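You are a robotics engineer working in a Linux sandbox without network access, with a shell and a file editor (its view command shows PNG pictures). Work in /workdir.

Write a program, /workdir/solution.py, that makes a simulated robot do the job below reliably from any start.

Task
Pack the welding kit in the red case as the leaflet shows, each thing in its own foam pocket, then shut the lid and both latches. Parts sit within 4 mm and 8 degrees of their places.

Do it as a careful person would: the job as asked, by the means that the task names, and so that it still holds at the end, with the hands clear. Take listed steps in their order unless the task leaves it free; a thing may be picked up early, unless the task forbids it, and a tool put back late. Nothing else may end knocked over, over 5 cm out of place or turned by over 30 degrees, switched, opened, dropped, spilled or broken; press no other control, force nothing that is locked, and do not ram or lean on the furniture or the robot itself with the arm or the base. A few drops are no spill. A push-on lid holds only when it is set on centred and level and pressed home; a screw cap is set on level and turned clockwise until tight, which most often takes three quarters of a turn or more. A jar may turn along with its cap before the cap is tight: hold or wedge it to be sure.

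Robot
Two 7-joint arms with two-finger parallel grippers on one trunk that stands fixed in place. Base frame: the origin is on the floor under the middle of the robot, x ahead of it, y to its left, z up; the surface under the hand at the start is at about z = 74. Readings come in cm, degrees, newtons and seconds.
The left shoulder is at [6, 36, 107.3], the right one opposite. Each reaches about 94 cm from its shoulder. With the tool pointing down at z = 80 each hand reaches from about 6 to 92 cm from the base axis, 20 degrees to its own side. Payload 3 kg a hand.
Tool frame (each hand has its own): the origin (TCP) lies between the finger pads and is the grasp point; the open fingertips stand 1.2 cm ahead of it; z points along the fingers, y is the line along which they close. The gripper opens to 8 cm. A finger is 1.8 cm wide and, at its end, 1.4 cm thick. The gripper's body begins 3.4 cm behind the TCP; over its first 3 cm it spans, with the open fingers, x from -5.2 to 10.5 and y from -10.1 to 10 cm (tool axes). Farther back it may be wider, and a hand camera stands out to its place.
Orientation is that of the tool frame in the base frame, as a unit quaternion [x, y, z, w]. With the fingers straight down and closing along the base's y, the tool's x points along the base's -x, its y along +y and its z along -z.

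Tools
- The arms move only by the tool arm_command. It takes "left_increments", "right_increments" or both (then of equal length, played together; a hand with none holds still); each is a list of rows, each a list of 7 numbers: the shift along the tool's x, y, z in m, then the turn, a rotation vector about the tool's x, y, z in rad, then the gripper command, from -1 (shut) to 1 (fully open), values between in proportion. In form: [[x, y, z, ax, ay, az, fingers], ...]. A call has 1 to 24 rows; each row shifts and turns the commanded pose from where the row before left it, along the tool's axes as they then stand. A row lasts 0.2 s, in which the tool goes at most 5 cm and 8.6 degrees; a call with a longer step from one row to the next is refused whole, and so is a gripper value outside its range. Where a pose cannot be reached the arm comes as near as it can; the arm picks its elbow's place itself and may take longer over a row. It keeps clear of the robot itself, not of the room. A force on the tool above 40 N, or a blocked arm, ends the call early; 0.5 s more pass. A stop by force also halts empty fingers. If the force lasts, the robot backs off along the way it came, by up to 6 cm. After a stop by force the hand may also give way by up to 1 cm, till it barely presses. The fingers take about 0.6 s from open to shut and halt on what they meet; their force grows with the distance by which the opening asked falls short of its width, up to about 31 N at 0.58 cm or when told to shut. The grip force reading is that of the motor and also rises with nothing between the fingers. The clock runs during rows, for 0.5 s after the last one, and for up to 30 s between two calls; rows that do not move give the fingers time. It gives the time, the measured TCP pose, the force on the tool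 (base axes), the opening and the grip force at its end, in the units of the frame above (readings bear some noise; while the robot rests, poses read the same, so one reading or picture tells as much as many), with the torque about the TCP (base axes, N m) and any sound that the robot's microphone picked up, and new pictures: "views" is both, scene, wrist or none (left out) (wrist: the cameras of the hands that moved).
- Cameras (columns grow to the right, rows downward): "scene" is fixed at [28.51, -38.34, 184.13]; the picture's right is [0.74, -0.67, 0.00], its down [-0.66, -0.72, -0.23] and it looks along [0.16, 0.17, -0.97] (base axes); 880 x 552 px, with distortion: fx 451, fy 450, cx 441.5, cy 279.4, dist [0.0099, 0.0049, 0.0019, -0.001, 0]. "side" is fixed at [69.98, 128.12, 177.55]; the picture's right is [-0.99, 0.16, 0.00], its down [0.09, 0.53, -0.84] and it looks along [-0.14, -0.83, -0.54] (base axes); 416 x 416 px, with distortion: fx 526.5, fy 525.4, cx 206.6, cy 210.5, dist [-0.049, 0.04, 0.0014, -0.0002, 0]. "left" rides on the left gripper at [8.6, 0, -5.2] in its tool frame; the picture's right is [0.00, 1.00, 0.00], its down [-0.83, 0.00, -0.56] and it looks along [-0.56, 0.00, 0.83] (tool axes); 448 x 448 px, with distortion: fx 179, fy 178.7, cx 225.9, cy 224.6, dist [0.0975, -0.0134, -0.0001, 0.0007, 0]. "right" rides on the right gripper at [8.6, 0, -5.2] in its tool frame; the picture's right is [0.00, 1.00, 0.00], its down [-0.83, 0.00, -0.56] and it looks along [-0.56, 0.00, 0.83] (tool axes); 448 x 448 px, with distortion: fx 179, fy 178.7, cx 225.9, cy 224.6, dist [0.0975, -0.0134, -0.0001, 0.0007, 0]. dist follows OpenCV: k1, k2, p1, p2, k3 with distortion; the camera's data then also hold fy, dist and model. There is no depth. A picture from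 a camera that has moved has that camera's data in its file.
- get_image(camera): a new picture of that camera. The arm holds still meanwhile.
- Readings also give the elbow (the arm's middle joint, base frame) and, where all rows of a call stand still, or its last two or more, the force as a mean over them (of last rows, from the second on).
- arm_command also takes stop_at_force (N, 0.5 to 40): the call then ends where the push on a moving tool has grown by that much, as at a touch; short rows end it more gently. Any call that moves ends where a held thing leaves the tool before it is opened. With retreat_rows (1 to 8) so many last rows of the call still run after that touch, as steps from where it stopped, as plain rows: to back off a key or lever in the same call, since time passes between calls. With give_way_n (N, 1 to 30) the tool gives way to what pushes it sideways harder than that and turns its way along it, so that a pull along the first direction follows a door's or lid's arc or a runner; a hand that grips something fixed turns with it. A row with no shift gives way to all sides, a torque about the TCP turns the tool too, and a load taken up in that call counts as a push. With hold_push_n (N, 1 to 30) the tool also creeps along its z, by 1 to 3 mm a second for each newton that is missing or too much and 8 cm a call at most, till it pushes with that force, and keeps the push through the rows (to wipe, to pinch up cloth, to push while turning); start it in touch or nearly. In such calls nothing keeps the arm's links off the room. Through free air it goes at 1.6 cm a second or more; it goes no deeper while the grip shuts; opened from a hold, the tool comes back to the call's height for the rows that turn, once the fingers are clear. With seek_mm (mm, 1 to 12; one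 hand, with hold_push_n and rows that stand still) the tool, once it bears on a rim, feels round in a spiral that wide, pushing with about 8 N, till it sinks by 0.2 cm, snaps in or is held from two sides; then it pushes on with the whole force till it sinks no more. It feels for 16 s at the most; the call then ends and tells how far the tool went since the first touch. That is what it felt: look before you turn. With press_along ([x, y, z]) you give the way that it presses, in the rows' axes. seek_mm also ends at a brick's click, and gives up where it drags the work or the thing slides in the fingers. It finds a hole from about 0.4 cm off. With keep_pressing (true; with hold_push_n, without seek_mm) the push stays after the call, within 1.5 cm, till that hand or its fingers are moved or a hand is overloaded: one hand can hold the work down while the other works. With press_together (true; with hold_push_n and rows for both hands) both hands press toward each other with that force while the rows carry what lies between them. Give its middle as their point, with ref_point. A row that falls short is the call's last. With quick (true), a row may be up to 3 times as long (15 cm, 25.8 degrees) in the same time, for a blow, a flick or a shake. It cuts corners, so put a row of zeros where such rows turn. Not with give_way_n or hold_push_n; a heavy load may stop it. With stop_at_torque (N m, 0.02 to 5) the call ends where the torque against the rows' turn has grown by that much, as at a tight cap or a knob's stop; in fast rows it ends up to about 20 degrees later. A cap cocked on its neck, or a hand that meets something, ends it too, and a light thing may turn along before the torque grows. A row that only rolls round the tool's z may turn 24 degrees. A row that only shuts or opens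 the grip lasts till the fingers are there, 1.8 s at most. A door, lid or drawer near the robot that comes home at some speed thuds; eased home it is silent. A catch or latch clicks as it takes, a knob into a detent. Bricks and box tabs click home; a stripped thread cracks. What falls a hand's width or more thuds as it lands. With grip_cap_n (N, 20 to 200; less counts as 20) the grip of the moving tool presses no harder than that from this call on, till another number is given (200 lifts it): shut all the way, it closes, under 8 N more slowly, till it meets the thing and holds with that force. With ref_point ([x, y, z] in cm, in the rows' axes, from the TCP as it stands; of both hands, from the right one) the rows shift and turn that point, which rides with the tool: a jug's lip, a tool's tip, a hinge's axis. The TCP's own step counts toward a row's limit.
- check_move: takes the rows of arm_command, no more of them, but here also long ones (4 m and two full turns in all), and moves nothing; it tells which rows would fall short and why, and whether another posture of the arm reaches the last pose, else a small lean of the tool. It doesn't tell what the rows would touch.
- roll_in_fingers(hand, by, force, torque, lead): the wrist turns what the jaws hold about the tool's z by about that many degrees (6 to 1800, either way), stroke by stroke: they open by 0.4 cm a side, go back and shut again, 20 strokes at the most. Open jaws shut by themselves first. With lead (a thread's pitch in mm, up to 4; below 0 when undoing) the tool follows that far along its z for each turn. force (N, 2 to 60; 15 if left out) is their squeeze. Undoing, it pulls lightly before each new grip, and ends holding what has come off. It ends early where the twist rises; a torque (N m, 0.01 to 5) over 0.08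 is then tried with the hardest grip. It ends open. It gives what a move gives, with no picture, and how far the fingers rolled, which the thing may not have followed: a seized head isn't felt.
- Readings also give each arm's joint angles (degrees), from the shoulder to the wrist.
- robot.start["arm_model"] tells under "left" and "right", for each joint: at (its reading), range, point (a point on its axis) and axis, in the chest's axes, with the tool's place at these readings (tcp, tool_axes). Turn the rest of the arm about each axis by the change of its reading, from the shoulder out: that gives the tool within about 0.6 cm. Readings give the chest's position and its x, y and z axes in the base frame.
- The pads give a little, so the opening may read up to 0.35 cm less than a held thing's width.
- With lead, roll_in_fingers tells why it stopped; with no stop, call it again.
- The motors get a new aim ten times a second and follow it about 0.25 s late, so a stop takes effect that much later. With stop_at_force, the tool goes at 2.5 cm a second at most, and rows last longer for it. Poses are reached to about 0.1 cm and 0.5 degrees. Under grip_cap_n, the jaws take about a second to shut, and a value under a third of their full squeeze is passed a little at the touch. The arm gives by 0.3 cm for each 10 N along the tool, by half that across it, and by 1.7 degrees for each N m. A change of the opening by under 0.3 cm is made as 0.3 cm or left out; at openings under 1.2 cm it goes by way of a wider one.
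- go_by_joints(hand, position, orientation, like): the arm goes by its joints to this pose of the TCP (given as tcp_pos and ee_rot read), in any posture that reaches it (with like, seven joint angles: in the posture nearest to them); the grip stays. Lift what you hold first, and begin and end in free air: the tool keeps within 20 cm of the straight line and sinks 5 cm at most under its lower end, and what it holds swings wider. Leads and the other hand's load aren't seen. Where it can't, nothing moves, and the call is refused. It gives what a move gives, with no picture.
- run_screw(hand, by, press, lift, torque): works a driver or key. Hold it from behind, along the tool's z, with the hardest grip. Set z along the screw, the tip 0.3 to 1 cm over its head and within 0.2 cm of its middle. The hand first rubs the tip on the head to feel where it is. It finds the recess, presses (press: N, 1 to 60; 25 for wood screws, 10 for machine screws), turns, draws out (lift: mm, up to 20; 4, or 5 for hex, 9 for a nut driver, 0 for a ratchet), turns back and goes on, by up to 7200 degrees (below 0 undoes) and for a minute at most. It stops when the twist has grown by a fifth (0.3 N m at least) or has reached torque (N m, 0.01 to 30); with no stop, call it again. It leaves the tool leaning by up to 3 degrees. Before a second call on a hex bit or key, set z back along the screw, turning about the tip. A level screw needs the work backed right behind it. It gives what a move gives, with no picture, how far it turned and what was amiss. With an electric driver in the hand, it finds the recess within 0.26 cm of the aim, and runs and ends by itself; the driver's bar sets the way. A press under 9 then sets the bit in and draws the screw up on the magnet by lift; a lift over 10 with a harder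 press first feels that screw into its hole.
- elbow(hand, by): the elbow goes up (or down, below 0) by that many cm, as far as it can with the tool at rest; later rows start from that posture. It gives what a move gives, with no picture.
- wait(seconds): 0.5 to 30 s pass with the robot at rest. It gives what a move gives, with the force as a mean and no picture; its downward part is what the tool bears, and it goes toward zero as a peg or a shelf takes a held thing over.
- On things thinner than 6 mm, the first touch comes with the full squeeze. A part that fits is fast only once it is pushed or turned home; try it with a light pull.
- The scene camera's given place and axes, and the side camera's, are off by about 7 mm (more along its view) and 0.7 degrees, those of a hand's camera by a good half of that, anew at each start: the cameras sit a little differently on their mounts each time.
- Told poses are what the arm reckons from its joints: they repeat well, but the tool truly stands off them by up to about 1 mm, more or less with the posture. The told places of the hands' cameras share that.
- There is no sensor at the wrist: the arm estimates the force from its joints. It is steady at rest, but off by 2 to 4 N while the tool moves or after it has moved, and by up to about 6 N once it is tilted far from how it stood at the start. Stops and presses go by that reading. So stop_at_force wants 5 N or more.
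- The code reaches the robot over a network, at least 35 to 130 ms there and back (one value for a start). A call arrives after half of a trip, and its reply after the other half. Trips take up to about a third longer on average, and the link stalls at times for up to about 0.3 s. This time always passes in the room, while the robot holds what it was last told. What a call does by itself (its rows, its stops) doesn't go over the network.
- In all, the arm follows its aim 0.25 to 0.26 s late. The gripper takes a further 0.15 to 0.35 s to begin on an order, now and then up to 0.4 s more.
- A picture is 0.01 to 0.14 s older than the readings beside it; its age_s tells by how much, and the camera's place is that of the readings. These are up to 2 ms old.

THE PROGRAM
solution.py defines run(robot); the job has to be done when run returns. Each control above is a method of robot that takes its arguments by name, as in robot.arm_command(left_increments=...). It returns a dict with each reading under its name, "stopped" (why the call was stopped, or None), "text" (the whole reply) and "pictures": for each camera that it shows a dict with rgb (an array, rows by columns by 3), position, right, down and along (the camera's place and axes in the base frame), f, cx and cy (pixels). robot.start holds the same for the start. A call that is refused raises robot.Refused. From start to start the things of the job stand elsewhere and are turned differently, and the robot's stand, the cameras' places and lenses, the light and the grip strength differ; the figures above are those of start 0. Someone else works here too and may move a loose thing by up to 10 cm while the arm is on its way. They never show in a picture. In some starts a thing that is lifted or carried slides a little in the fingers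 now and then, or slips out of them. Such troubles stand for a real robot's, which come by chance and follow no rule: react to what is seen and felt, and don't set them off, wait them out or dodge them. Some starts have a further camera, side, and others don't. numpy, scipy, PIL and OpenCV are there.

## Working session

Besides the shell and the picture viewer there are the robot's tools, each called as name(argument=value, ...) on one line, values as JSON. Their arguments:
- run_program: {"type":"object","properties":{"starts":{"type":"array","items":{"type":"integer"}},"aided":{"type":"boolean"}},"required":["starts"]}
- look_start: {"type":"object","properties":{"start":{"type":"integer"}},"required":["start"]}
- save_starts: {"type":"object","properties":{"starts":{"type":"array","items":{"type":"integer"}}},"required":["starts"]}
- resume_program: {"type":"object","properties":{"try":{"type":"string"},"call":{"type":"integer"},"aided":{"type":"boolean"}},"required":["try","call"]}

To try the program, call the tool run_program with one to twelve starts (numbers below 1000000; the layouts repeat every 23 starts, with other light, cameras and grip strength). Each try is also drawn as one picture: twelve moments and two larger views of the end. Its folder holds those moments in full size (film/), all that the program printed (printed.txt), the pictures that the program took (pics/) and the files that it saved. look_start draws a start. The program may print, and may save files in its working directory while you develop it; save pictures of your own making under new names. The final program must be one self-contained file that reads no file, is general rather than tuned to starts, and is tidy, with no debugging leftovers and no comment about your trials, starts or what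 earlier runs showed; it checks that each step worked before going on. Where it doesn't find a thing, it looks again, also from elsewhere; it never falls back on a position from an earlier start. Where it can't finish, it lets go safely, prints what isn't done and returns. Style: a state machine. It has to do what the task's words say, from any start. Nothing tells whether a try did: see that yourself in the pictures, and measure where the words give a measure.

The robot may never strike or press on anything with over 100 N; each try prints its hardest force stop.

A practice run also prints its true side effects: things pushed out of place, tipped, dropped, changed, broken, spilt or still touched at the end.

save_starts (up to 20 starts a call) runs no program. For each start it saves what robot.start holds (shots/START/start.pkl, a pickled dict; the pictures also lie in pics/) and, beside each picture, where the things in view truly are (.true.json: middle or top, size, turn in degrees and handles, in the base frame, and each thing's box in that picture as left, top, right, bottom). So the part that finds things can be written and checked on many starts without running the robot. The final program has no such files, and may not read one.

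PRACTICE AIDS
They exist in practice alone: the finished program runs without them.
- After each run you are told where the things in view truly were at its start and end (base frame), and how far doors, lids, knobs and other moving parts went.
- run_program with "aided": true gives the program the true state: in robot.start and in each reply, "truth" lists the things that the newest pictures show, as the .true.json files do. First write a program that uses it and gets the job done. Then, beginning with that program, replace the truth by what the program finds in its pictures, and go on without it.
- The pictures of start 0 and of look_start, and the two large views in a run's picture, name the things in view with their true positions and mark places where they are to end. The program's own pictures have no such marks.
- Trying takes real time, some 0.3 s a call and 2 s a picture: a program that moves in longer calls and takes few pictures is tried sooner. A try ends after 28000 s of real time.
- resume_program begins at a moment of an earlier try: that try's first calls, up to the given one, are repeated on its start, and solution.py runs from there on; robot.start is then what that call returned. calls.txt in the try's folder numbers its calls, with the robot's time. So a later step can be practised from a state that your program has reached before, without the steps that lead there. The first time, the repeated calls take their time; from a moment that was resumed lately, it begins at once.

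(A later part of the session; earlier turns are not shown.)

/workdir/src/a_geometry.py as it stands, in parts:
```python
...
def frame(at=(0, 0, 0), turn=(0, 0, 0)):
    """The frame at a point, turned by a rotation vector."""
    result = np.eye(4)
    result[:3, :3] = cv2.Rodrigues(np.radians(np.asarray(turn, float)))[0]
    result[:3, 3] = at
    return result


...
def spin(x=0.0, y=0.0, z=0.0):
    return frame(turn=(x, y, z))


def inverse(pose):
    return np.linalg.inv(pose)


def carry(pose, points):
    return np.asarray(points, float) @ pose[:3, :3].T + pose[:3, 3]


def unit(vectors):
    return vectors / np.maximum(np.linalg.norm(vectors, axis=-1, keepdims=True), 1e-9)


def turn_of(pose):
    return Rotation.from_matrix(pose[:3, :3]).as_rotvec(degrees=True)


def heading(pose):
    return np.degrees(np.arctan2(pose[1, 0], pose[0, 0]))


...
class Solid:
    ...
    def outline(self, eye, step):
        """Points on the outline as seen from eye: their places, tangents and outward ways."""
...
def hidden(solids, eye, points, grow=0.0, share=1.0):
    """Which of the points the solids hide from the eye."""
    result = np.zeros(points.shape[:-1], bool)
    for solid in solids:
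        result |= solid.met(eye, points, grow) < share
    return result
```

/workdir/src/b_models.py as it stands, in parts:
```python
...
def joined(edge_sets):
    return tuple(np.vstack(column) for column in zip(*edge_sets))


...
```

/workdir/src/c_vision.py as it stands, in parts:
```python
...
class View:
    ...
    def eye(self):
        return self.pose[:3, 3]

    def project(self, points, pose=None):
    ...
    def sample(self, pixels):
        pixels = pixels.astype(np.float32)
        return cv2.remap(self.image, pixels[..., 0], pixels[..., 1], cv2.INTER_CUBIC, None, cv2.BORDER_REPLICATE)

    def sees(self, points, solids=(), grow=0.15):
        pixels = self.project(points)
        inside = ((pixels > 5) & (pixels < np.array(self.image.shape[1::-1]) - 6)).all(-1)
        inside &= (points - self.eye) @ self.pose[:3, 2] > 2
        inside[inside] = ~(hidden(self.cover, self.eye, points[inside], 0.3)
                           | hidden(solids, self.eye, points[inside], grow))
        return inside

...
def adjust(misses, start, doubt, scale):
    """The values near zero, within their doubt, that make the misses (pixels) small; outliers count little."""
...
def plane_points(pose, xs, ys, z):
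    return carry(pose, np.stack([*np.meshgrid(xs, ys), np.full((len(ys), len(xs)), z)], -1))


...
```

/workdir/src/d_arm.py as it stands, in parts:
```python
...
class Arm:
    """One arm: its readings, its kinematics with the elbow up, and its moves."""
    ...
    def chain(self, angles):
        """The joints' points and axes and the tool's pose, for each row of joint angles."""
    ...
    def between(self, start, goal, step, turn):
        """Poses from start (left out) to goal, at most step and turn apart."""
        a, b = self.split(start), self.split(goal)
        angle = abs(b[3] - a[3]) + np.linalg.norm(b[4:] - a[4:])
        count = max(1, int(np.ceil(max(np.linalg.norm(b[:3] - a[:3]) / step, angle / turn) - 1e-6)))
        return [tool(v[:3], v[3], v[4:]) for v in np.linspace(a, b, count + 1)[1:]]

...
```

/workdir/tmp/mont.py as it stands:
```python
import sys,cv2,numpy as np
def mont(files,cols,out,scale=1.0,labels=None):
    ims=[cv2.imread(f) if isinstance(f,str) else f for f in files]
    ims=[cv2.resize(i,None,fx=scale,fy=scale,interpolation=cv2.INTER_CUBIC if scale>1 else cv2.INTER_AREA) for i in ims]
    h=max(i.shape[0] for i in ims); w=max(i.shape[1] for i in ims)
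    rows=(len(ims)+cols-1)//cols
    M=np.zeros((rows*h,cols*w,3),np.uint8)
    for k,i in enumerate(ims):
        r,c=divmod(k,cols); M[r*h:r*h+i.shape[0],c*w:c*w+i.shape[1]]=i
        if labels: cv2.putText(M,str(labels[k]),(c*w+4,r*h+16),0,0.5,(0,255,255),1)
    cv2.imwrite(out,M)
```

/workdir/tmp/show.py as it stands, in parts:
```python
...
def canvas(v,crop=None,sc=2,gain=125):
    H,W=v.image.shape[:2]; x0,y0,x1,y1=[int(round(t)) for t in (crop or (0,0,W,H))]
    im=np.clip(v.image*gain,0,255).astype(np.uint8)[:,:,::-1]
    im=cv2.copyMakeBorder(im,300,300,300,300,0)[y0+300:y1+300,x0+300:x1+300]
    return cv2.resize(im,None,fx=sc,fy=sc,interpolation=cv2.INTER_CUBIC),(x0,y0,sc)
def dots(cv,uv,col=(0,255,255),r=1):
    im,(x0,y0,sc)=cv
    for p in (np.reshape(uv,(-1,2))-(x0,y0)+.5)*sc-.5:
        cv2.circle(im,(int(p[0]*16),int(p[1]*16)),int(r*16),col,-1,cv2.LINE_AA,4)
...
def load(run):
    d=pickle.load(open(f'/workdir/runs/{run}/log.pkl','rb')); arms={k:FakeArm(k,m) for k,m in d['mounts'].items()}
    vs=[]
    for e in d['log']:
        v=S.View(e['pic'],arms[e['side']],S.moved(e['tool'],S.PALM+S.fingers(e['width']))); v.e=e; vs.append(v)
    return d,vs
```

View /workdir/runs/012_start3/film.png

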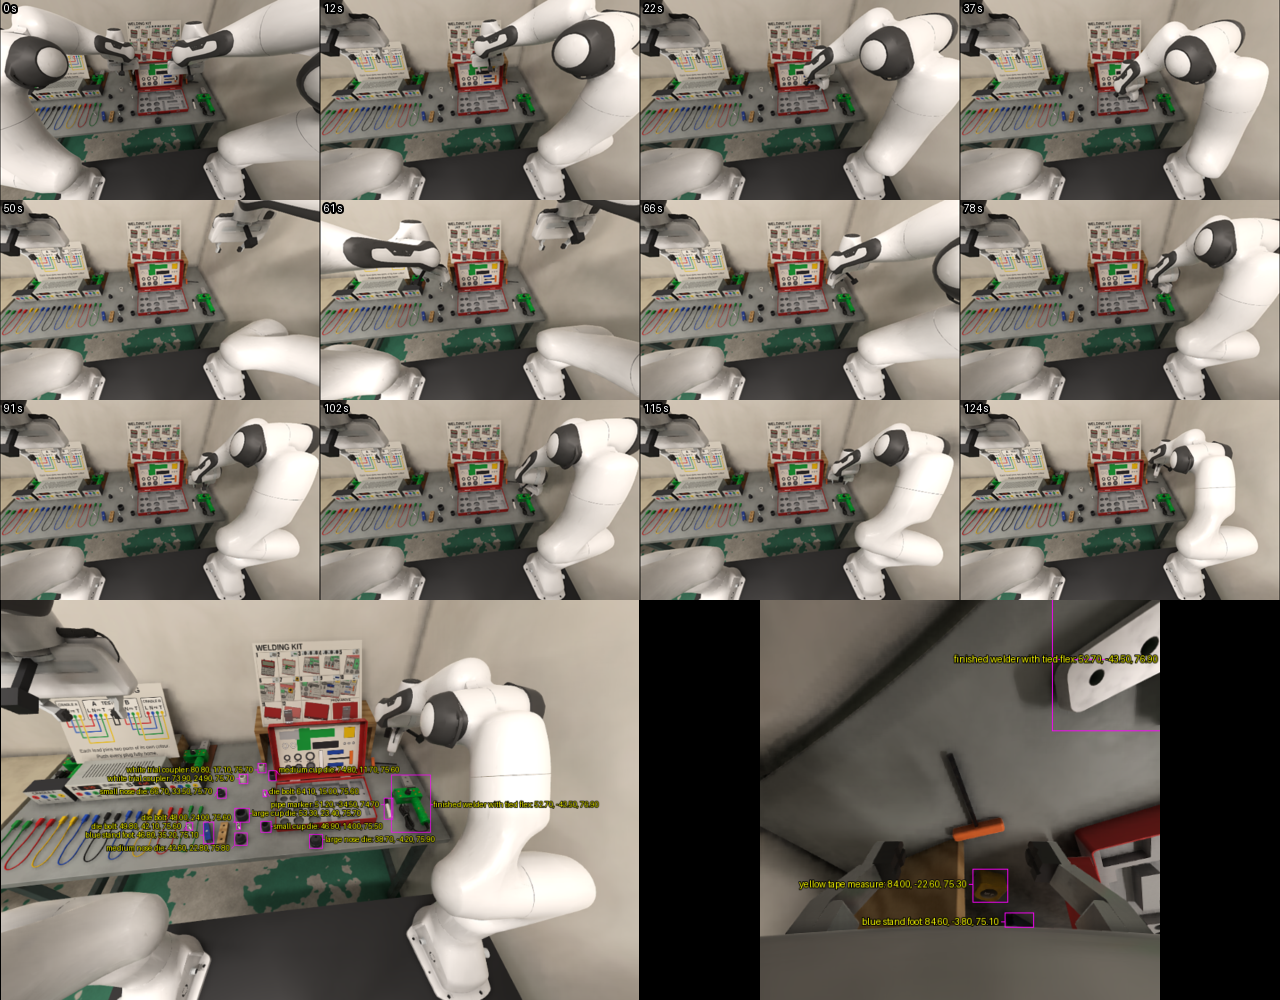

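```bash
cd /workdir; sed -n 14,36p runs/012_start3/calls.txt | tr '\n' ';'; python - <<'E'
import sys; sys.path.insert(0,'tmp')
from show import *
for r in ('012_start3','012_start12'):
    d,vs=load(r)
    for v in vs[5:10]: print(v.e['side'],v.e['tool'][:3,3].round(),round(S.heading(v.e['tool'])-180)%360)
E
```

```text
14 25.0 s arm_command;15 26.6 s arm_command;16 27.4 s arm_command;17 30.0 s arm_command;18 31.4 s arm_command;19 32.1 s arm_command;20 34.9 s arm_command;21 37.0 s arm_command;22 37.8 s arm_command;23 41.6 s arm_command;24 43.4 s arm_command;25 45.3 s arm_command;26 46.4 s arm_command;27 48.4 s arm_command;28 49.8 s arm_command;29 50.5 s arm_command;30 51.9 s go_by_joints;31 54.9 s arm_command;32 56.9 s arm_command;33 57.7 s arm_command;34 60.7 s arm_command;35 62.7 s arm_command;36 63.7 s go_by_joints;right [ 60. -17.  87.] 330
right [ 53. -14.  85.] 60
right [ 53. -12.  85.] 300
left [53. -2. 85.] 300
right [ 55. -28.  82.] 60
right [ 50. -17.  87.] 330
right [ 43. -14.  85.] 60
right [ 43. -12.  85.] 300
left [51. -3. 87.] 0
left [44. -3. 85.] 60
```

```bash
cd /workdir; python - <<'E'
import sys; sys.path.insert(0,'tmp')
from show import *
from scipy.spatial.transform import Rotation
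np.set_printoptions(suppress=True,precision=1)
class R: pass
r=R(); r.start=pickle.load(open('shots/12/start.pkl','rb')); a=S.Arm(r,'right')
def follow(q,poses):
    q=np.array([q],float)
    for P in poses:
        for _ in range(4):
            pv,ax,T=a.chain(q); tw=Rotation.from_matrix(P[:3,:3]@T[0,:3,:3].T).as_rotvec()
            m=np.r_[(P-T[0])[:3,3]/30,tw]; J=np.concatenate([np.cross(ax,T[:,None,:3,3]-pv)/30,ax],2)[0].T
            q+=np.degrees(np.linalg.pinv(J)@m)
    return q[0]
def t(q,A,B,obs): print(follow(q,a.between(A,B,2,4)),obs)
T=S.tool; sp=S.spin
t([12.4,-24.6,8.8,136.4,3.8,67.7,19.1],T((45,-20,112)),T((68.67,-20.06,108.58))@sp(y=-10),[8.4,11.9,6.9,103.5,-5.0,55.8,17.7])
t([8.4,11.7,6.9,111.1,-5.2,47.1,17.9],T((67.5,-20.1,104))@sp(y=-10),T((39.77,-20.14,98.14))@sp(y=-10),[15.5,-27.8,12.1,163.4,2.3,35.0,24.7])
t([8.6,-18.5,5,131.2,1.7,67.1,12.8],T((50,-25,112)),T((50,-25,112),180),[31.6,-19.2,-15.9,131,-5.5,67.4,-161.5])
t([24.3,3.6,8.3,106.9,-0.8,69.3,92.7],T((55,-5,112),-60),T((45,-25,100),90),[28.3,-19.6,-12.6,150.4,-5.5,49,-70])
d,vs=load('012_start12'); ims=[];lab=[]
for i,v in enumerate(vs):
    if i<11: continue
    m=v.project(v.e['target'][None])[0]; ims.append(canvas(v,(m[0]-45,m[1]-45,m[0]+45,m[1]+45),2.3,150)[0]); lab.append(i)
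mont(ims,9,'tmp/m.png',1,lab)
E
```

```text
[  8.6  11.4   6.7 104.2  -4.8  54.8  17.5] [8.4, 11.9, 6.9, 103.5, -5.0, 55.8, 17.7]
[ 15.9 -27.8  11.7 163.5   1.6  34.8  25.5] [15.5, -27.8, 12.1, 163.4, 2.3, 35.0, 24.7]
[  32.1  -19.1  -16.3  130.9   -5.7   67.6 -161.2] [31.6, -19.2, -15.9, 131, -5.5, 67.4, -161.5]
[ 26.4 -19.4 -10.7 150.4  -4.7  48.8 -70.6] [28.3, -19.6, -12.6, 150.4, -5.5, 49, -70]
```

View /workdir/tmp/m.png

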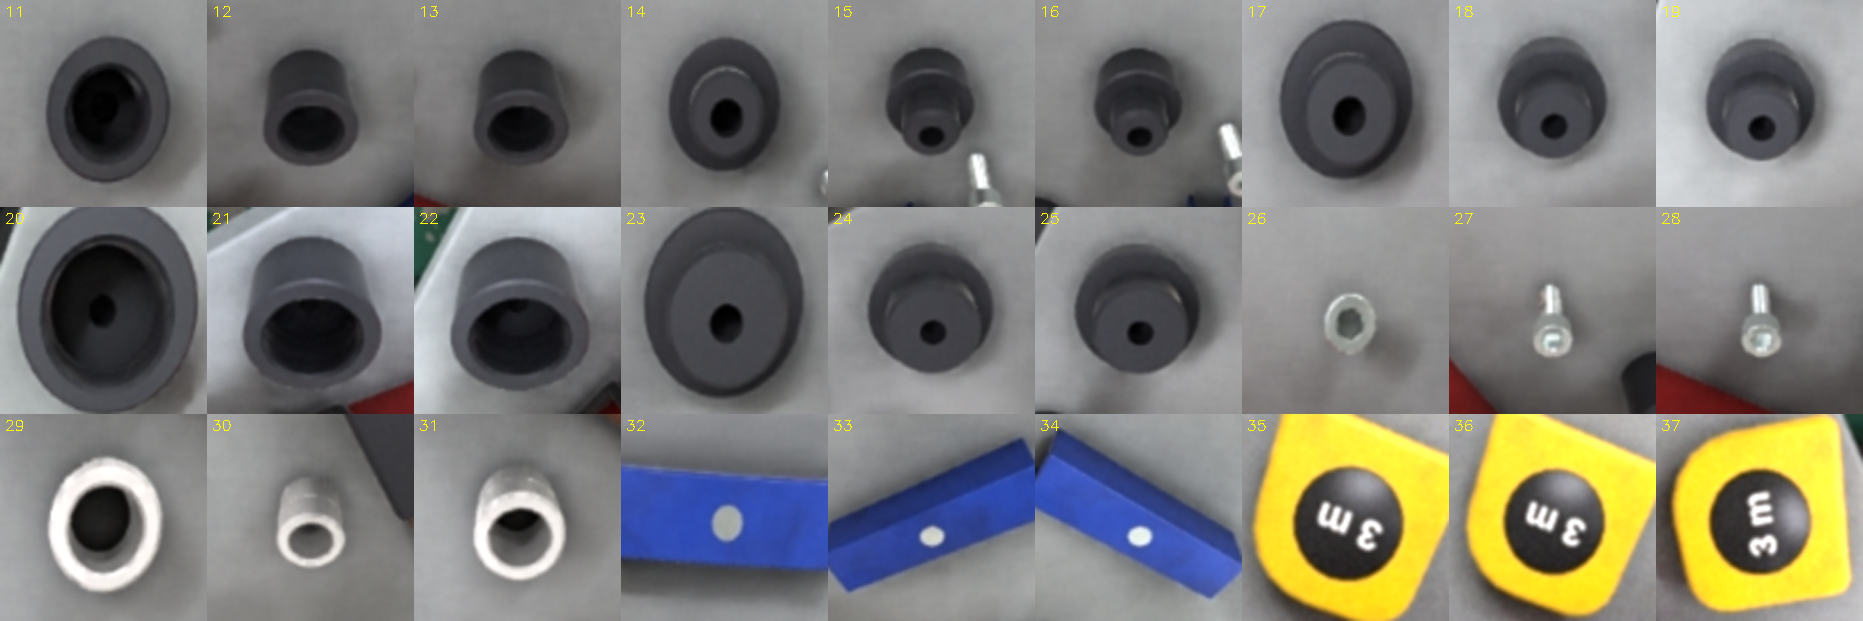

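```bash
cd /workdir
cat > tmp/dims.py <<'E'
import sys; sys.path.insert(0,'/workdir/tmp')
from show import *
from scipy.optimize import minimize
np.set_printoptions(suppress=True,precision=3)
CON=dict(dark=(.33,.33,.33),white=(-.33,-.33,-.33),blue=(.6,.4,-.3),yellow=(-.2,0,.8),orange=(-.3,.4,.6),green=(.6,-.2,.5),metal=None)
def edges(solids,marks,eye,step=.15):
    out=[]
    for s in solids:
        if not s.colour: continue
        p,a,o=s.outline(eye,step)
        if not len(p): continue
        k=~S.hidden([t for t in solids if t is not s],eye,p,-.01,9); out.append((p[k],a[k],o[k],s.colour))
    for (p,a,o),c in marks:
        k=~S.hidden(solids,eye,p,-.02,.999); out.append((p[k],a[k],o[k],c))
    return out
def score(vs,pose,solids,marks):
    tot=[]
    for v in vs:
        for p,a,o,c in edges(solids,marks,S.carry(S.inverse(pose),v.eye)):
            if not len(p): continue
            P=S.carry(pose,p); px=v.project(P); t=S.unit(v.project(S.carry(pose,p+.01*a))-px); n=t[:,::-1]*(1,-1)
            n*=np.sign(((v.project(S.carry(pose,p+.01*o))-px)*n).sum(1,keepdims=True)); ok=v.sees(P)
            from scipy.ndimage import map_coordinates as mc
            if not hasattr(v,'sp'): v.sp=[S.ndimage.spline_filter(v.image[...,k]) for k in range(3)]
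            f=lambda q:np.stack([mc(s,q.T[::-1],prefilter=False) for s in v.sp],1)
            d=f(px+.6*n)-f(px-.6*n); r=np.linalg.norm(d,axis=1)*.58 if CON[c] is None else d@CON[c]
            tot.append((np.sqrt(np.maximum(r,0)+.005))[ok])
    return np.concatenate(tot).mean()
def fit(vs,build,p0,pose0,free=(0,1,5),name='',z=False):
    p0=np.array(p0,float); n=len(p0); sc=np.array([1,1,1,6,6,6])
    def P(x):
        v=np.zeros(6); v[list(free)]=x[n:]; v*=sc; return pose0@S.frame(v[:3],v[3:])
    x=np.r_[p0,np.zeros(len(free))]
    best=-1
    for it in range(3):
        for k in list(range(n,len(x)))+list(range(n)):
            g=np.linspace(-1,1,9)*(.24,.08,.03)[it]; s=[score(vs,P(x+np.eye(len(x))[k]*d),*build((x+np.eye(len(x))[k]*d)[:n])) for d in g]; x[k]+=g[np.argmax(s)]
    for it in range(2):
        for k in list(range(n,len(x)))+list(range(n)):
            g=np.linspace(-1,1,5)*.03; s=[score(vs,P(x+np.eye(len(x))[k]*d),*build((x+np.eye(len(x))[k]*d)[:n])) for d in g]; x[k]+=g[np.argmax(s)]
    print(name,x[:n],'pose',x[n:],round(max(s),3)); 
    ims=[]
    for v in vs:
        pose=P(x); so,ma=build(x[:n]); E=np.vstack([e[0] for e in edges(so,ma,S.carry(S.inverse(pose),v.eye),.3)]); uv=v.project(S.carry(pose,E))
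        m=(uv.min(0)+uv.max(0))/2; h=np.ptp(uv,axis=0).max()/2+6; cv=canvas(v,(m[0]-h,m[1]-h,m[0]+h,m[1]+h),SZ/2/h,150); dots(cv,uv,(0,0,255),.9); ims.append(cv[0])
    return ims
SZ=200
def at(c,yaw=0): return S.frame((c[0],c[1],74),(0,0,yaw))
D,C,B=S.disc,S.circle_edges,S.box
E
python - <<'E'
import sys; sys.path.insert(0,'tmp')
from dims import *
d,vs=load('012_start12'); ims=[]
cup=lambda p:([D(p[0],0,p[1],'dark')],[(C(0,0,p[2],p[1]),'dark')])
nose=lambda p:([D(p[0],0,p[2],'dark'),D(p[3],p[2],p[1],'dark')],[(C(0,0,p[4],p[1]),'dark')])
g=lambda i:(vs[i:i+3],at(vs[i].e['target']))
for i,b,p,n in ((11,cup,(1.58,3.1,1.0),'cupS'),(20,cup,(2.3,3.4,1.6),'cupL'),(14,nose,(1.58,3.5,1.9,1,.42),'noseS'),(17,nose,(1.9,3.6,1.9,1.25,.42),'noseM'),(23,nose,(2.3,3.8,1.9,1.6,.42),'noseL'),
  (26,lambda p:([D(p[0],p[1],p[2],'metal'),D(p[3],0,p[1],'metal')],[(C(0,0,p[4],p[2]),'dark')]),(.65,2.5,3.3,.35,.33),'bolt'),
  (29,lambda p:([D(p[0],0,p[1])],[(C(0,0,p[0],p[1]),'white'),(C(0,0,p[2],p[1]),'dark')]),(1.45,3.4,1.0),'coupler')):
    v,P=g(i); ims+=fit(v,b,p,P,(0,1),n)
v,P=g(32); ims+=fit(v,lambda p:([B(-p[0],p[0],-p[1],p[1],0,p[2],'blue')],[(C(p[4],0,p[3],p[2]),'white')]),(4,1,2.2,.4,0),P@S.spin(z=117),name='foot')
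mont(ims,9,'tmp/m.png')
d,vs=load('012_start3'); ims=[canvas(v,(60,0,400,300),.9,140)[0] for v in vs[9:]]; mont(ims,6,'tmp/m2.png',1,range(9,30))
E
```

```text
cupS [1.58  3.035 1.108] pose [ 0.073 -0.1  ] 0.379
cupL [2.26  3.393 1.693] pose [ 0.047 -0.073] 0.445
noseS [1.58  3.38  1.792 0.897 0.407] pose [ 0.007 -0.128] 0.436
noseM [1.847 3.53  1.995 1.177 0.415] pose [-0.013 -0.073] 0.493
noseL [2.247 3.655 1.975 1.528 0.4  ] pose [ 0.    -0.107] 0.458
bolt [0.65  2.485 3.22  0.29  0.33 ] pose [ 0.08 -0.1 ] 0.461
coupler [1.438 3.312 0.973] pose [ 0.  -0.1] 0.649
foot [3.973 0.96  2.198 0.4   0.007] pose [-0.04   0.005 -0.073] 0.458
```

View /workdir/tmp/m.png

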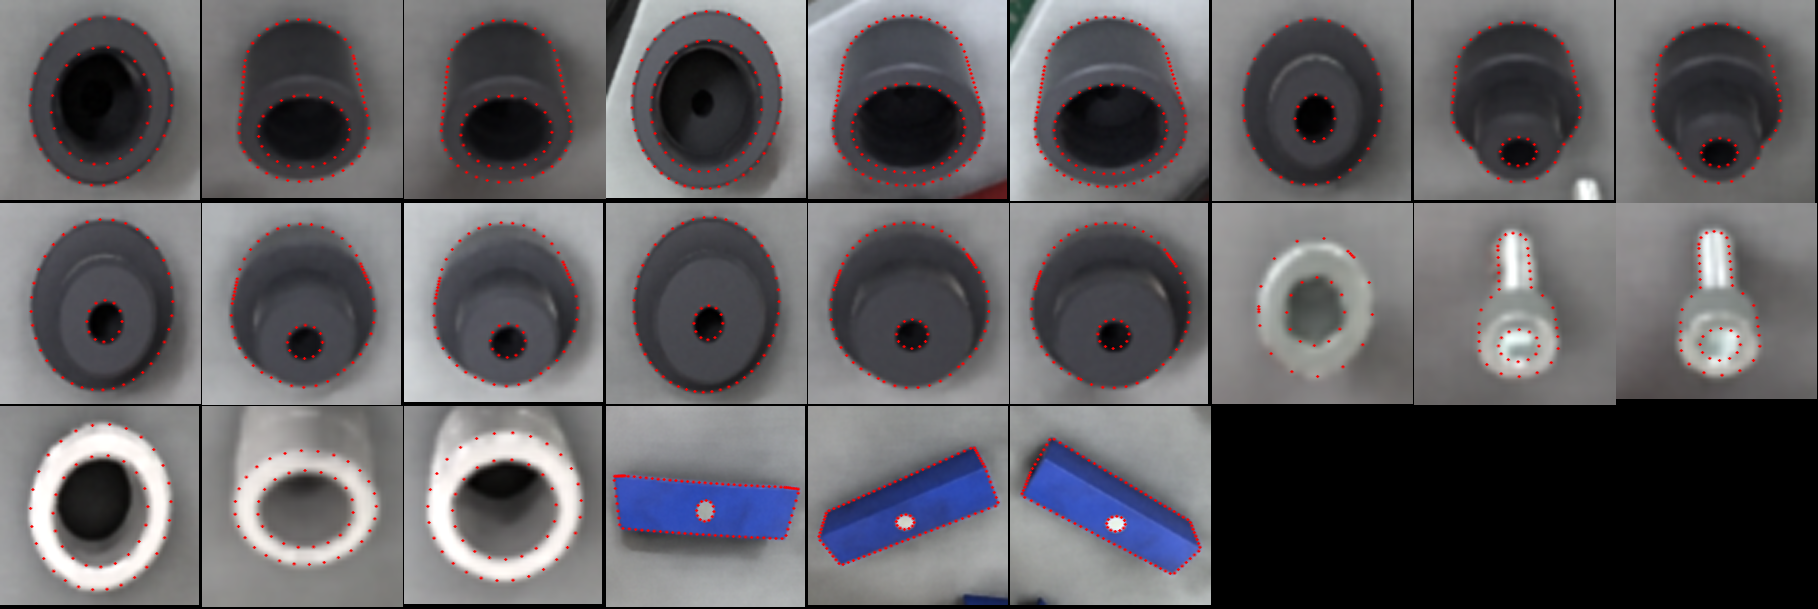

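View /workdir/tmp/m2.png

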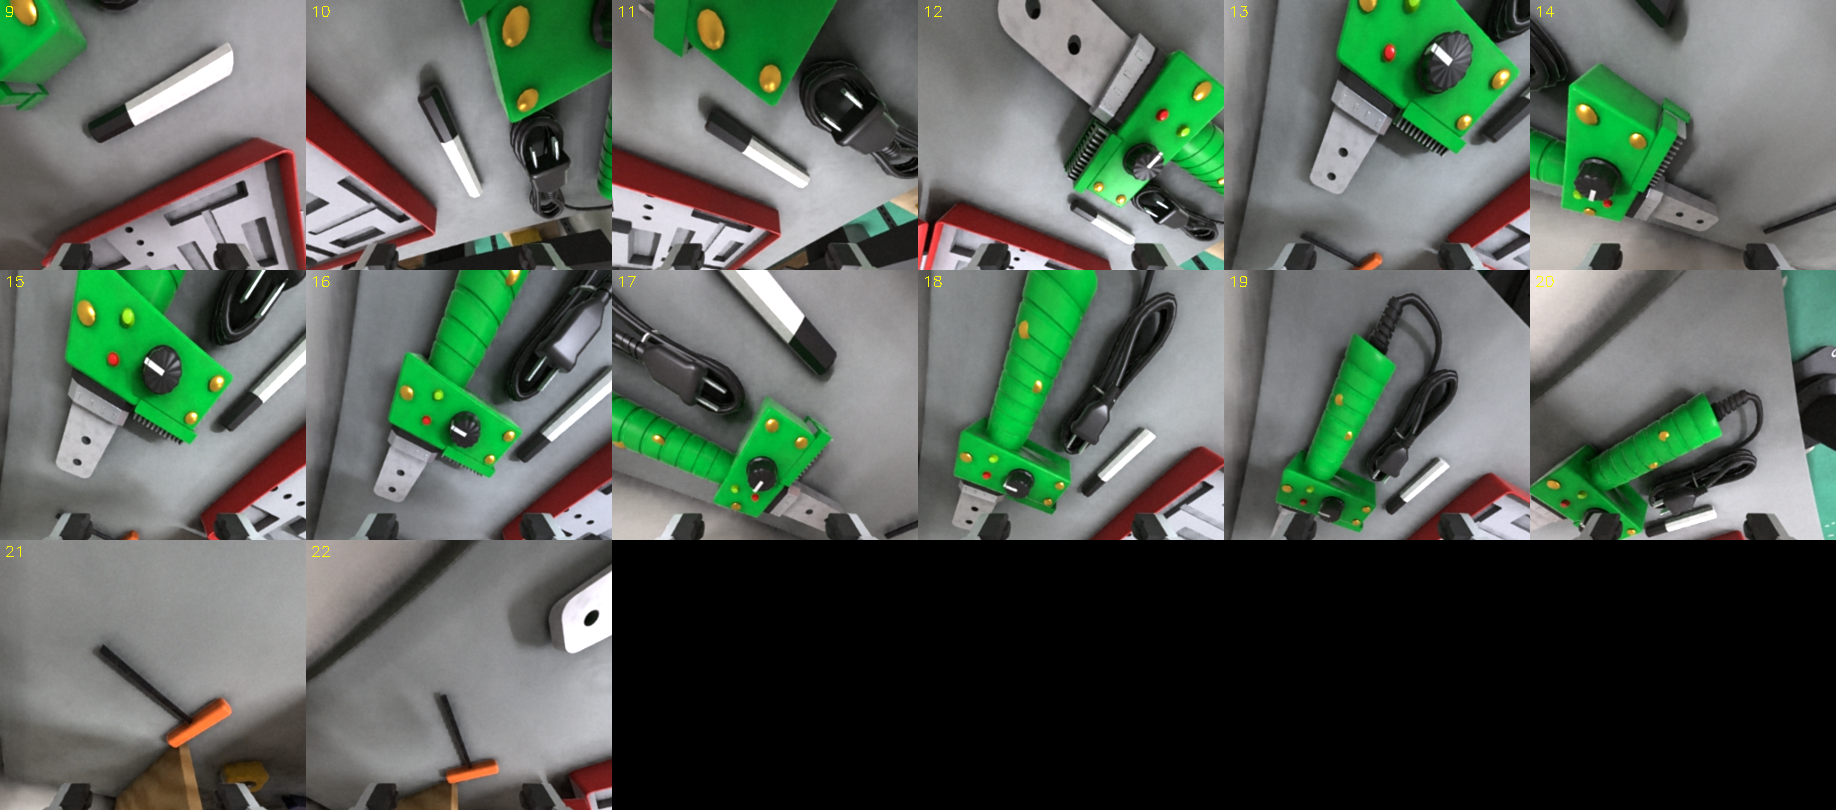

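```bash
cd /workdir; python - <<'E'
import sys; sys.path.insert(0,'tmp')
import dims; from dims import *
d,vs=load('012_start3'); ims=[]; dims.SZ=300
R=S.rod
ims+=fit([vs[i] for i in (9,10,11)],lambda p:([R((0,-p[0],p[4]),(0,p[1],p[4]),p[2],'dark'),R((0,p[1],p[4]),(0,p[0],p[4]),p[3],'white')],[]),(5,-2,.75,.72,.72),at((51.2,-34.5),-96+180),name='marker')
v=vs[21]
def onz(v,uv,z):
    from scipy.optimize import least_squares
    return least_squares(lambda q:v.project(np.r_[q,z][None])[0]-uv,v.eye[:2]).x
h=onz(v,np.array([199/.9+60,(722-540)/.9]),74.8); t=onz(v,np.array([101/.9+60,(649-540)/.9]),74.4); yaw=np.degrees(np.arctan2(*(t-h)[::-1])); print(h,t,yaw)
ims+=fit([vs[21],vs[22]],lambda p:([R((0,-p[0],p[1]),(0,p[0],p[1]),p[1],'orange'),R((0,0,p[1]),(p[2],0,p[4]),p[3],'dark')],[]),(3.6,.8,11.2,.35,.35),at(h,yaw),name='key')
W=at((52.7,-43.5),179)
ims+=fit([vs[i] for i in (12,13,14,15,16,17,18,19,20)],lambda p:([B(p[0],p[1],p[2],p[3],p[4],p[5],'green'),R((-1,p[6],p[7]),(p[8],p[6],p[7]),p[9],'green'),B(-6.7,-5,-5.2,0.2,0,4.5),B(-7.6,-5,0.1,4.8,1,3.5),B(p[10],-7.5,p[11],p[12],p[13]-.8,p[13],'metal'),B(0.6,13.2,-5,-1.7,0,2.8),B(11,14.6,-2,3.3,0,3),D(1.4,4,5.9,'',-2.7,-.15)],[]),
   (-5.3,-.6,-4.65,5.0,0.1,4.4,2.4,2.2,11.2,1.8,-14.6,.7,4.3,2.6),W,free=(),name='welder')
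d2,v2=load('012_start12')
ims+=fit(v2[35:38],lambda p:([B(-p[0],p[0],-p[0],p[0]-p[2],0,p[1],'yellow'),B(-p[0]+p[2],p[0],-p[0],p[0],0,p[1],'yellow'),D(p[2],0,p[1],'yellow',p[2]-p[0],p[0]-p[2])],[(C(p[4],p[5],p[3],p[1]),'dark')]),(2.5,2.6,2,1.45,0,0),at((28.9,-25),-111+0),name='tape')
mont(ims,6,'tmp/m.png')
# ortho views
o=[]
for v,P,z,hx,hy in ((vs[12],W,4.4,16,7),(vs[16],W,4.4,16,7),(vs[19],W,2.2,16,7),(v2[35],at((28.9,-25),-111),2.6,16,7)):
    pts=S.plane_points(P,np.arange(-hx,hx,.036),np.arange(hy,-hy,-.036),z); im=np.clip(v.sample(v.project(pts))*140,0,255).astype(np.uint8)[...,::-1].copy()
    for k in range(-16,17): cv2.line(im,(int((k+hx)/.036),0),(int((k+hx)/.036),12 if k%5 else 25),(0,255,255)); cv2.line(im,(0,int((hy-k)/.036)),(12 if k%5 else 25,int((hy-k)/.036)),(0,255,255))
    o.append(im)
mont(o,2,'tmp/m2.png')
E
```

```text
marker [ 4.985 -1.777  0.75   0.762  0.725] pose [0.077 0.052 0.1  ] 0.524
[ 78.783 -35.226] [ 77.307 -46.227] -97.63951427670446
key [ 3.235  1.    11.102  0.282  0.385] pose [ 0.045  0.353 -0.35 ] 0.357
welder [ -5.087  -0.55   -4.675   4.982  -0.002   4.17    2.573   2.087  11.095
   1.78  -14.67    0.58    4.157   2.853] pose [] 0.357
tape [ 2.42   2.705  1.692  1.462  0.02  -0.028] pose [-0.068  0.087  0.05 ] 0.407
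```

View /workdir/tmp/m.png

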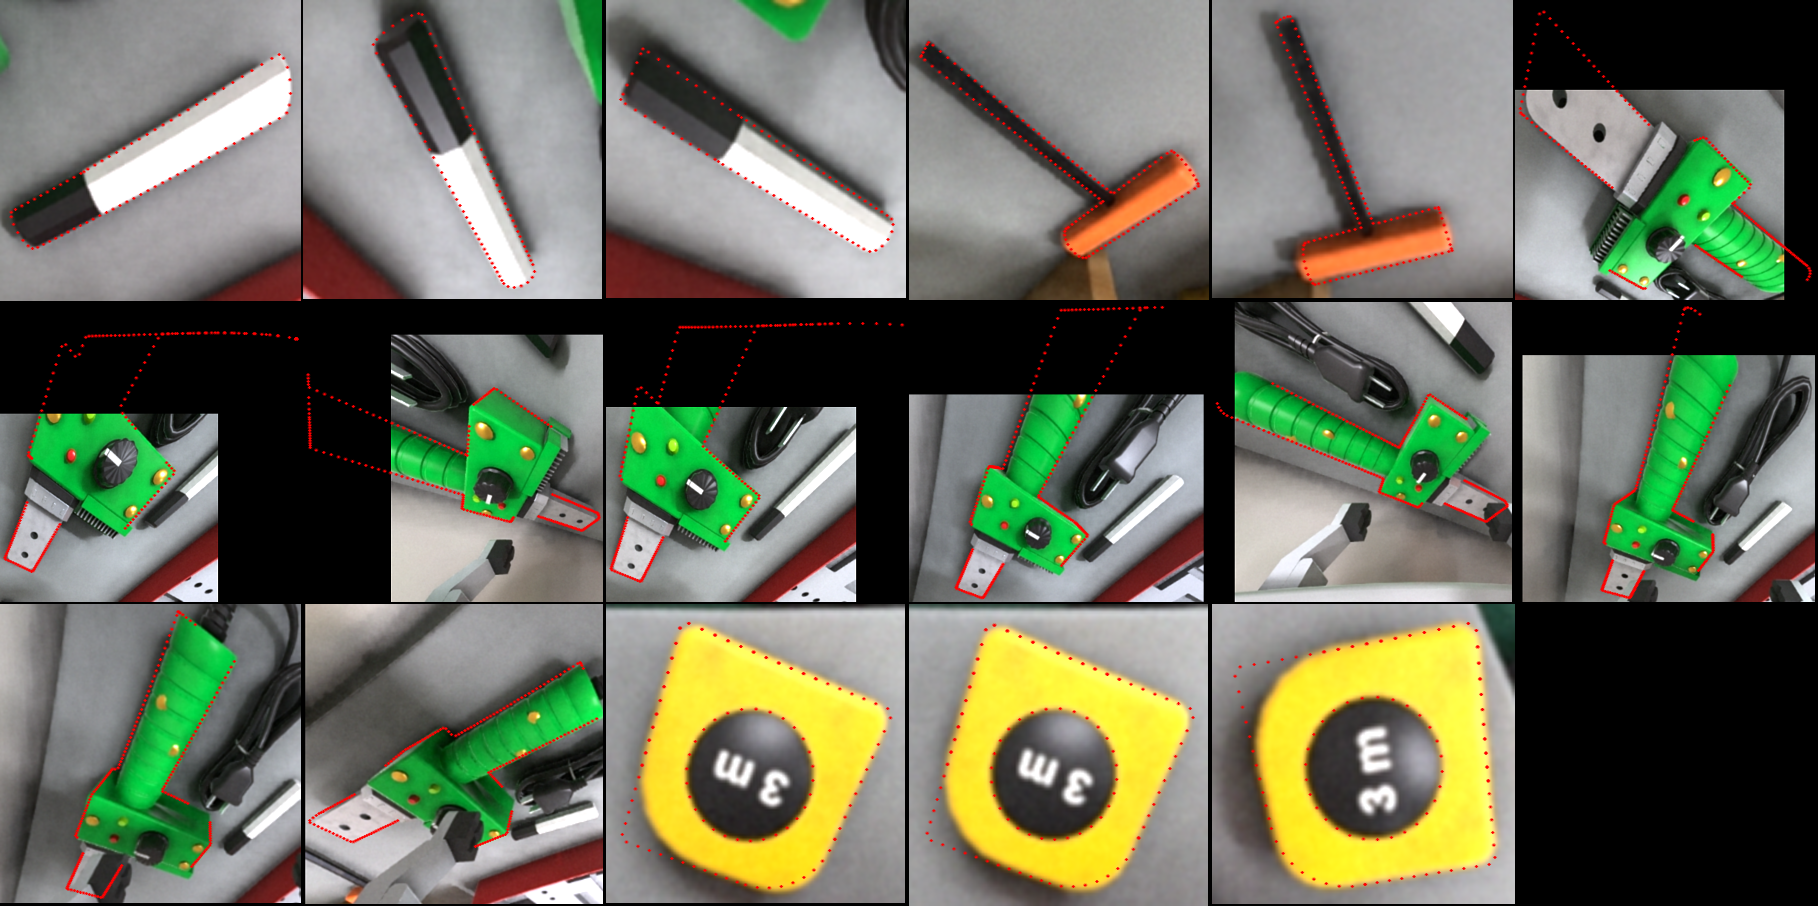

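View /workdir/tmp/m2.png

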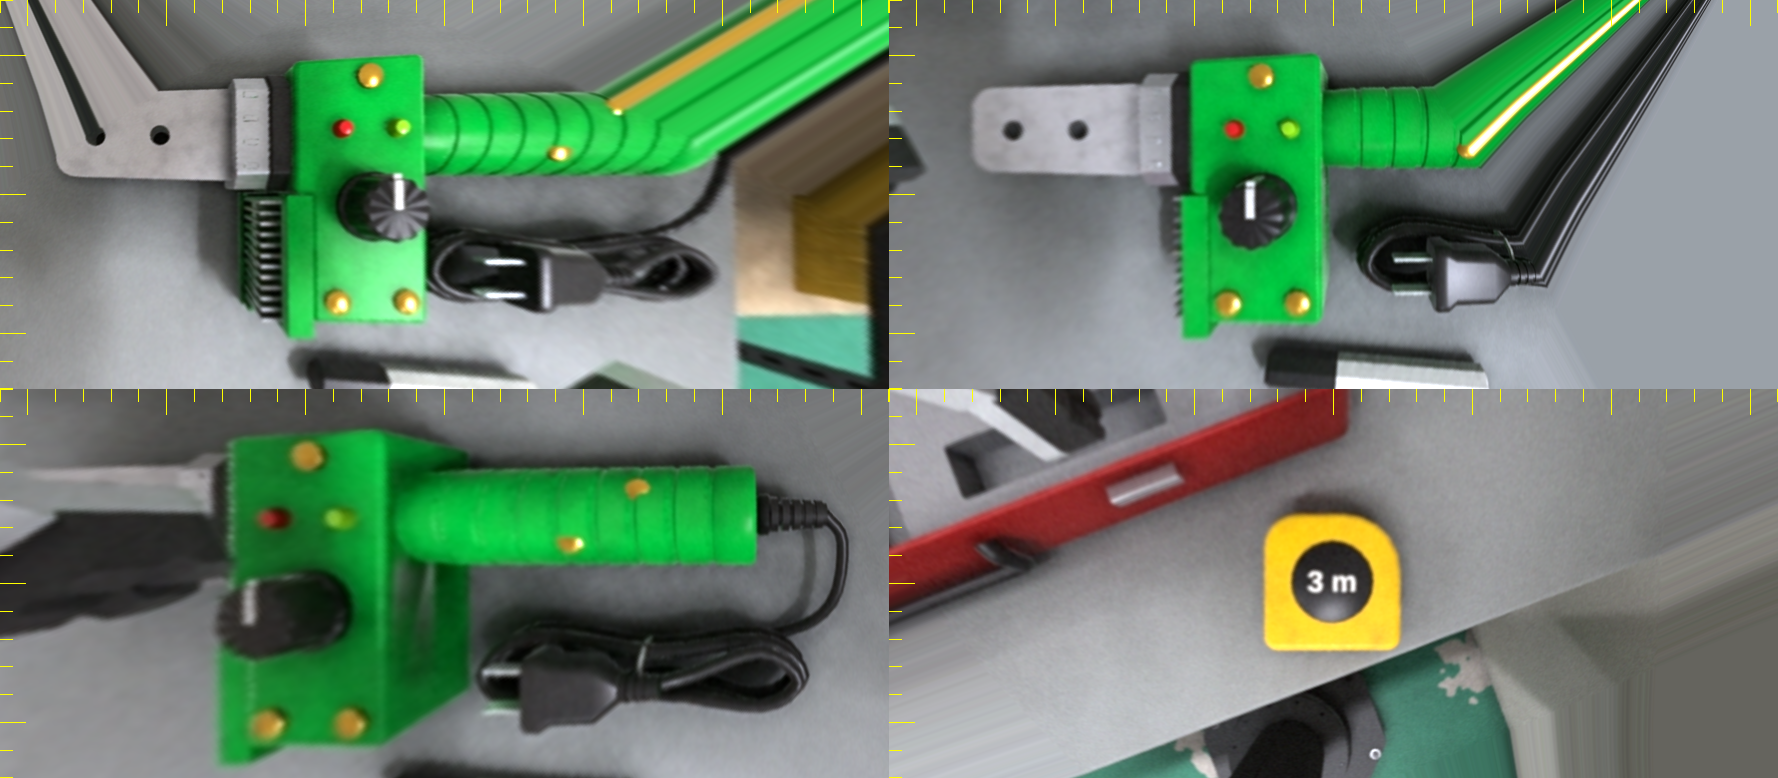

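```bash
cd /workdir
python - <<'E'
import sys; sys.path.insert(0,'tmp')
from show import *
np.set_printoptions(suppress=True,precision=3,linewidth=150)
E=S.joined(S.POCKET_EDGES)
def single(v,case):
    p,a,o=E; val=np.zeros(6)
    for reach in (4,3,2,1.5):
        c=case@S.frame(val[:3],val[3:]); k=v.sees(S.carry(c,p))
        f,n,s=v.edges(S.carry(c,p[k]),a[k]@c[:3,:3].T,o[k]@c[:3,:3].T,S.DARKER,reach)
        m=lambda x:np.where(s>0,((v.project(S.carry(case@S.frame(x[:3],x[3:]),p[k]))-f)*n).sum(1),99)
        val=S.adjust(m,val,[1,1,1,3,3,3],.6)
    c=case@S.frame(val[:3],val[3:]); true=case@S.inverse(c)@v.pose
    return true[:3,3]-v.eye,S.turn_of(true@S.inverse(v.pose)),np.median(abs(m(val)))
for r in ('010_start12','010_start20'):
    d,vs=load(r)
    for v in vs[1:15]:
        dp,dr,e=single(v,d['case']); T=v.e['tool']
        print(v.e['side'][0],T[:3,3].round(),round(S.heading(T)-180)%360,dp,dr,round(e,2))
E
```

```text
r [ 51. -13. 103.] 0 [-0.157 -0.068  0.019] [-0.039 -0.071  0.266] 0.13
r [47. -7. 93.] 60 [-0.061 -0.117  0.001] [0.112 0.102 0.271] 0.1
r [ 47. -19.  91.] 300 [-0.124 -0.016 -0.03 ] [-0.155 -0.067  0.251] 0.08
r [ 43. -13.  84.] 330 [-0.102 -0.106 -0.024] [-0.012 -0.041  0.243] 0.11
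r [ 50. -17.  87.] 330 [-0.158 -0.075 -0.008] [ 0.01  -0.107  0.228] 0.1
r [ 43. -14.  85.] 60 [-0.03  -0.13  -0.033] [0.137 0.106 0.256] 0.12
r [ 43. -12.  85.] 300 [-0.143 -0.087 -0.04 ] [-0.073 -0.005  0.272] 0.1
l [ 51.  -3. 103.] 0 [-0.021  0.061  0.038] [-0.063 -0.026 -0.024] 0.12
l [47.  4. 93.] 60 [ 0.021 -0.019  0.019] [ 0.049  0.036 -0.012] 0.1
l [47. -9. 91.] 300 [-0.029 -0.025  0.007] [ 0.006 -0.062  0.031] 0.08
l [43. -3. 84.] 330 [-0.003  0.    -0.009] [-0.02  -0.031 -0.012] 0.11
l [50. -7. 87.] 330 [-0.014  0.     0.007] [ 0.006 -0.051  0.003] 0.13
l [43. -4. 85.] 60 [ 0.007 -0.029 -0.027] [ 0.095  0.01  -0.011] 0.12
l [43. -2. 85.] 300 [-0.008  0.008 -0.009] [0.006 0.017 0.059] 0.1
r [ 46. -39. 103.] 0 [-0.114 -0.147  0.088] [-0.068 -0.074  0.112] 0.19
r [ 42. -32.  93.] 60 [-0.053 -0.168  0.062] [0.03  0.078 0.092] 0.16
r [ 42. -44.  91.] 300 [-0.054 -0.118  0.027] [-0.128 -0.015  0.081] 0.11
r [ 42. -40.  86.] 330 [-0.067 -0.15   0.012] [-0.02  -0.006  0.105] 0.12
r [ 45. -42.  87.] 330 [-0.09  -0.184  0.006] [ 0.001 -0.07   0.097] 0.11
r [ 39. -38.  87.] 90 [-0.001 -0.185  0.011] [0.131 0.108 0.104] 0.2
r [ 40. -41.  87.] 300 [-0.068 -0.154  0.002] [-0.049  0.     0.117] 0.11
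l [ 44. -28. 101.] 0 [0.011 0.039 0.009] [-0.061  0.015  0.   ] 0.12
l [ 42. -24.  91.] 60 [-0.002 -0.007  0.021] [0.006 0.021 0.001] 0.1
l [ 42. -34.  91.] 300 [-0.021  0.011  0.003] [-0.014 -0.042  0.022] 0.09
l [ 38. -28.  84.] 330 [-0.001 -0.009 -0.027] [-0.013 -0.058  0.011] 0.13
l [ 45. -32.  87.] 330 [-0.027  0.008 -0.015] [-0.017 -0.08  -0.022] 0.14
l [ 39. -27.  85.] 60 [ 0.006 -0.025 -0.028] [ 0.1   -0.025 -0.002] 0.14
l [ 38. -27.  85.] 300 [-0.015 -0.026 -0.03 ] [-0.016 -0.05   0.065] 0.11
```

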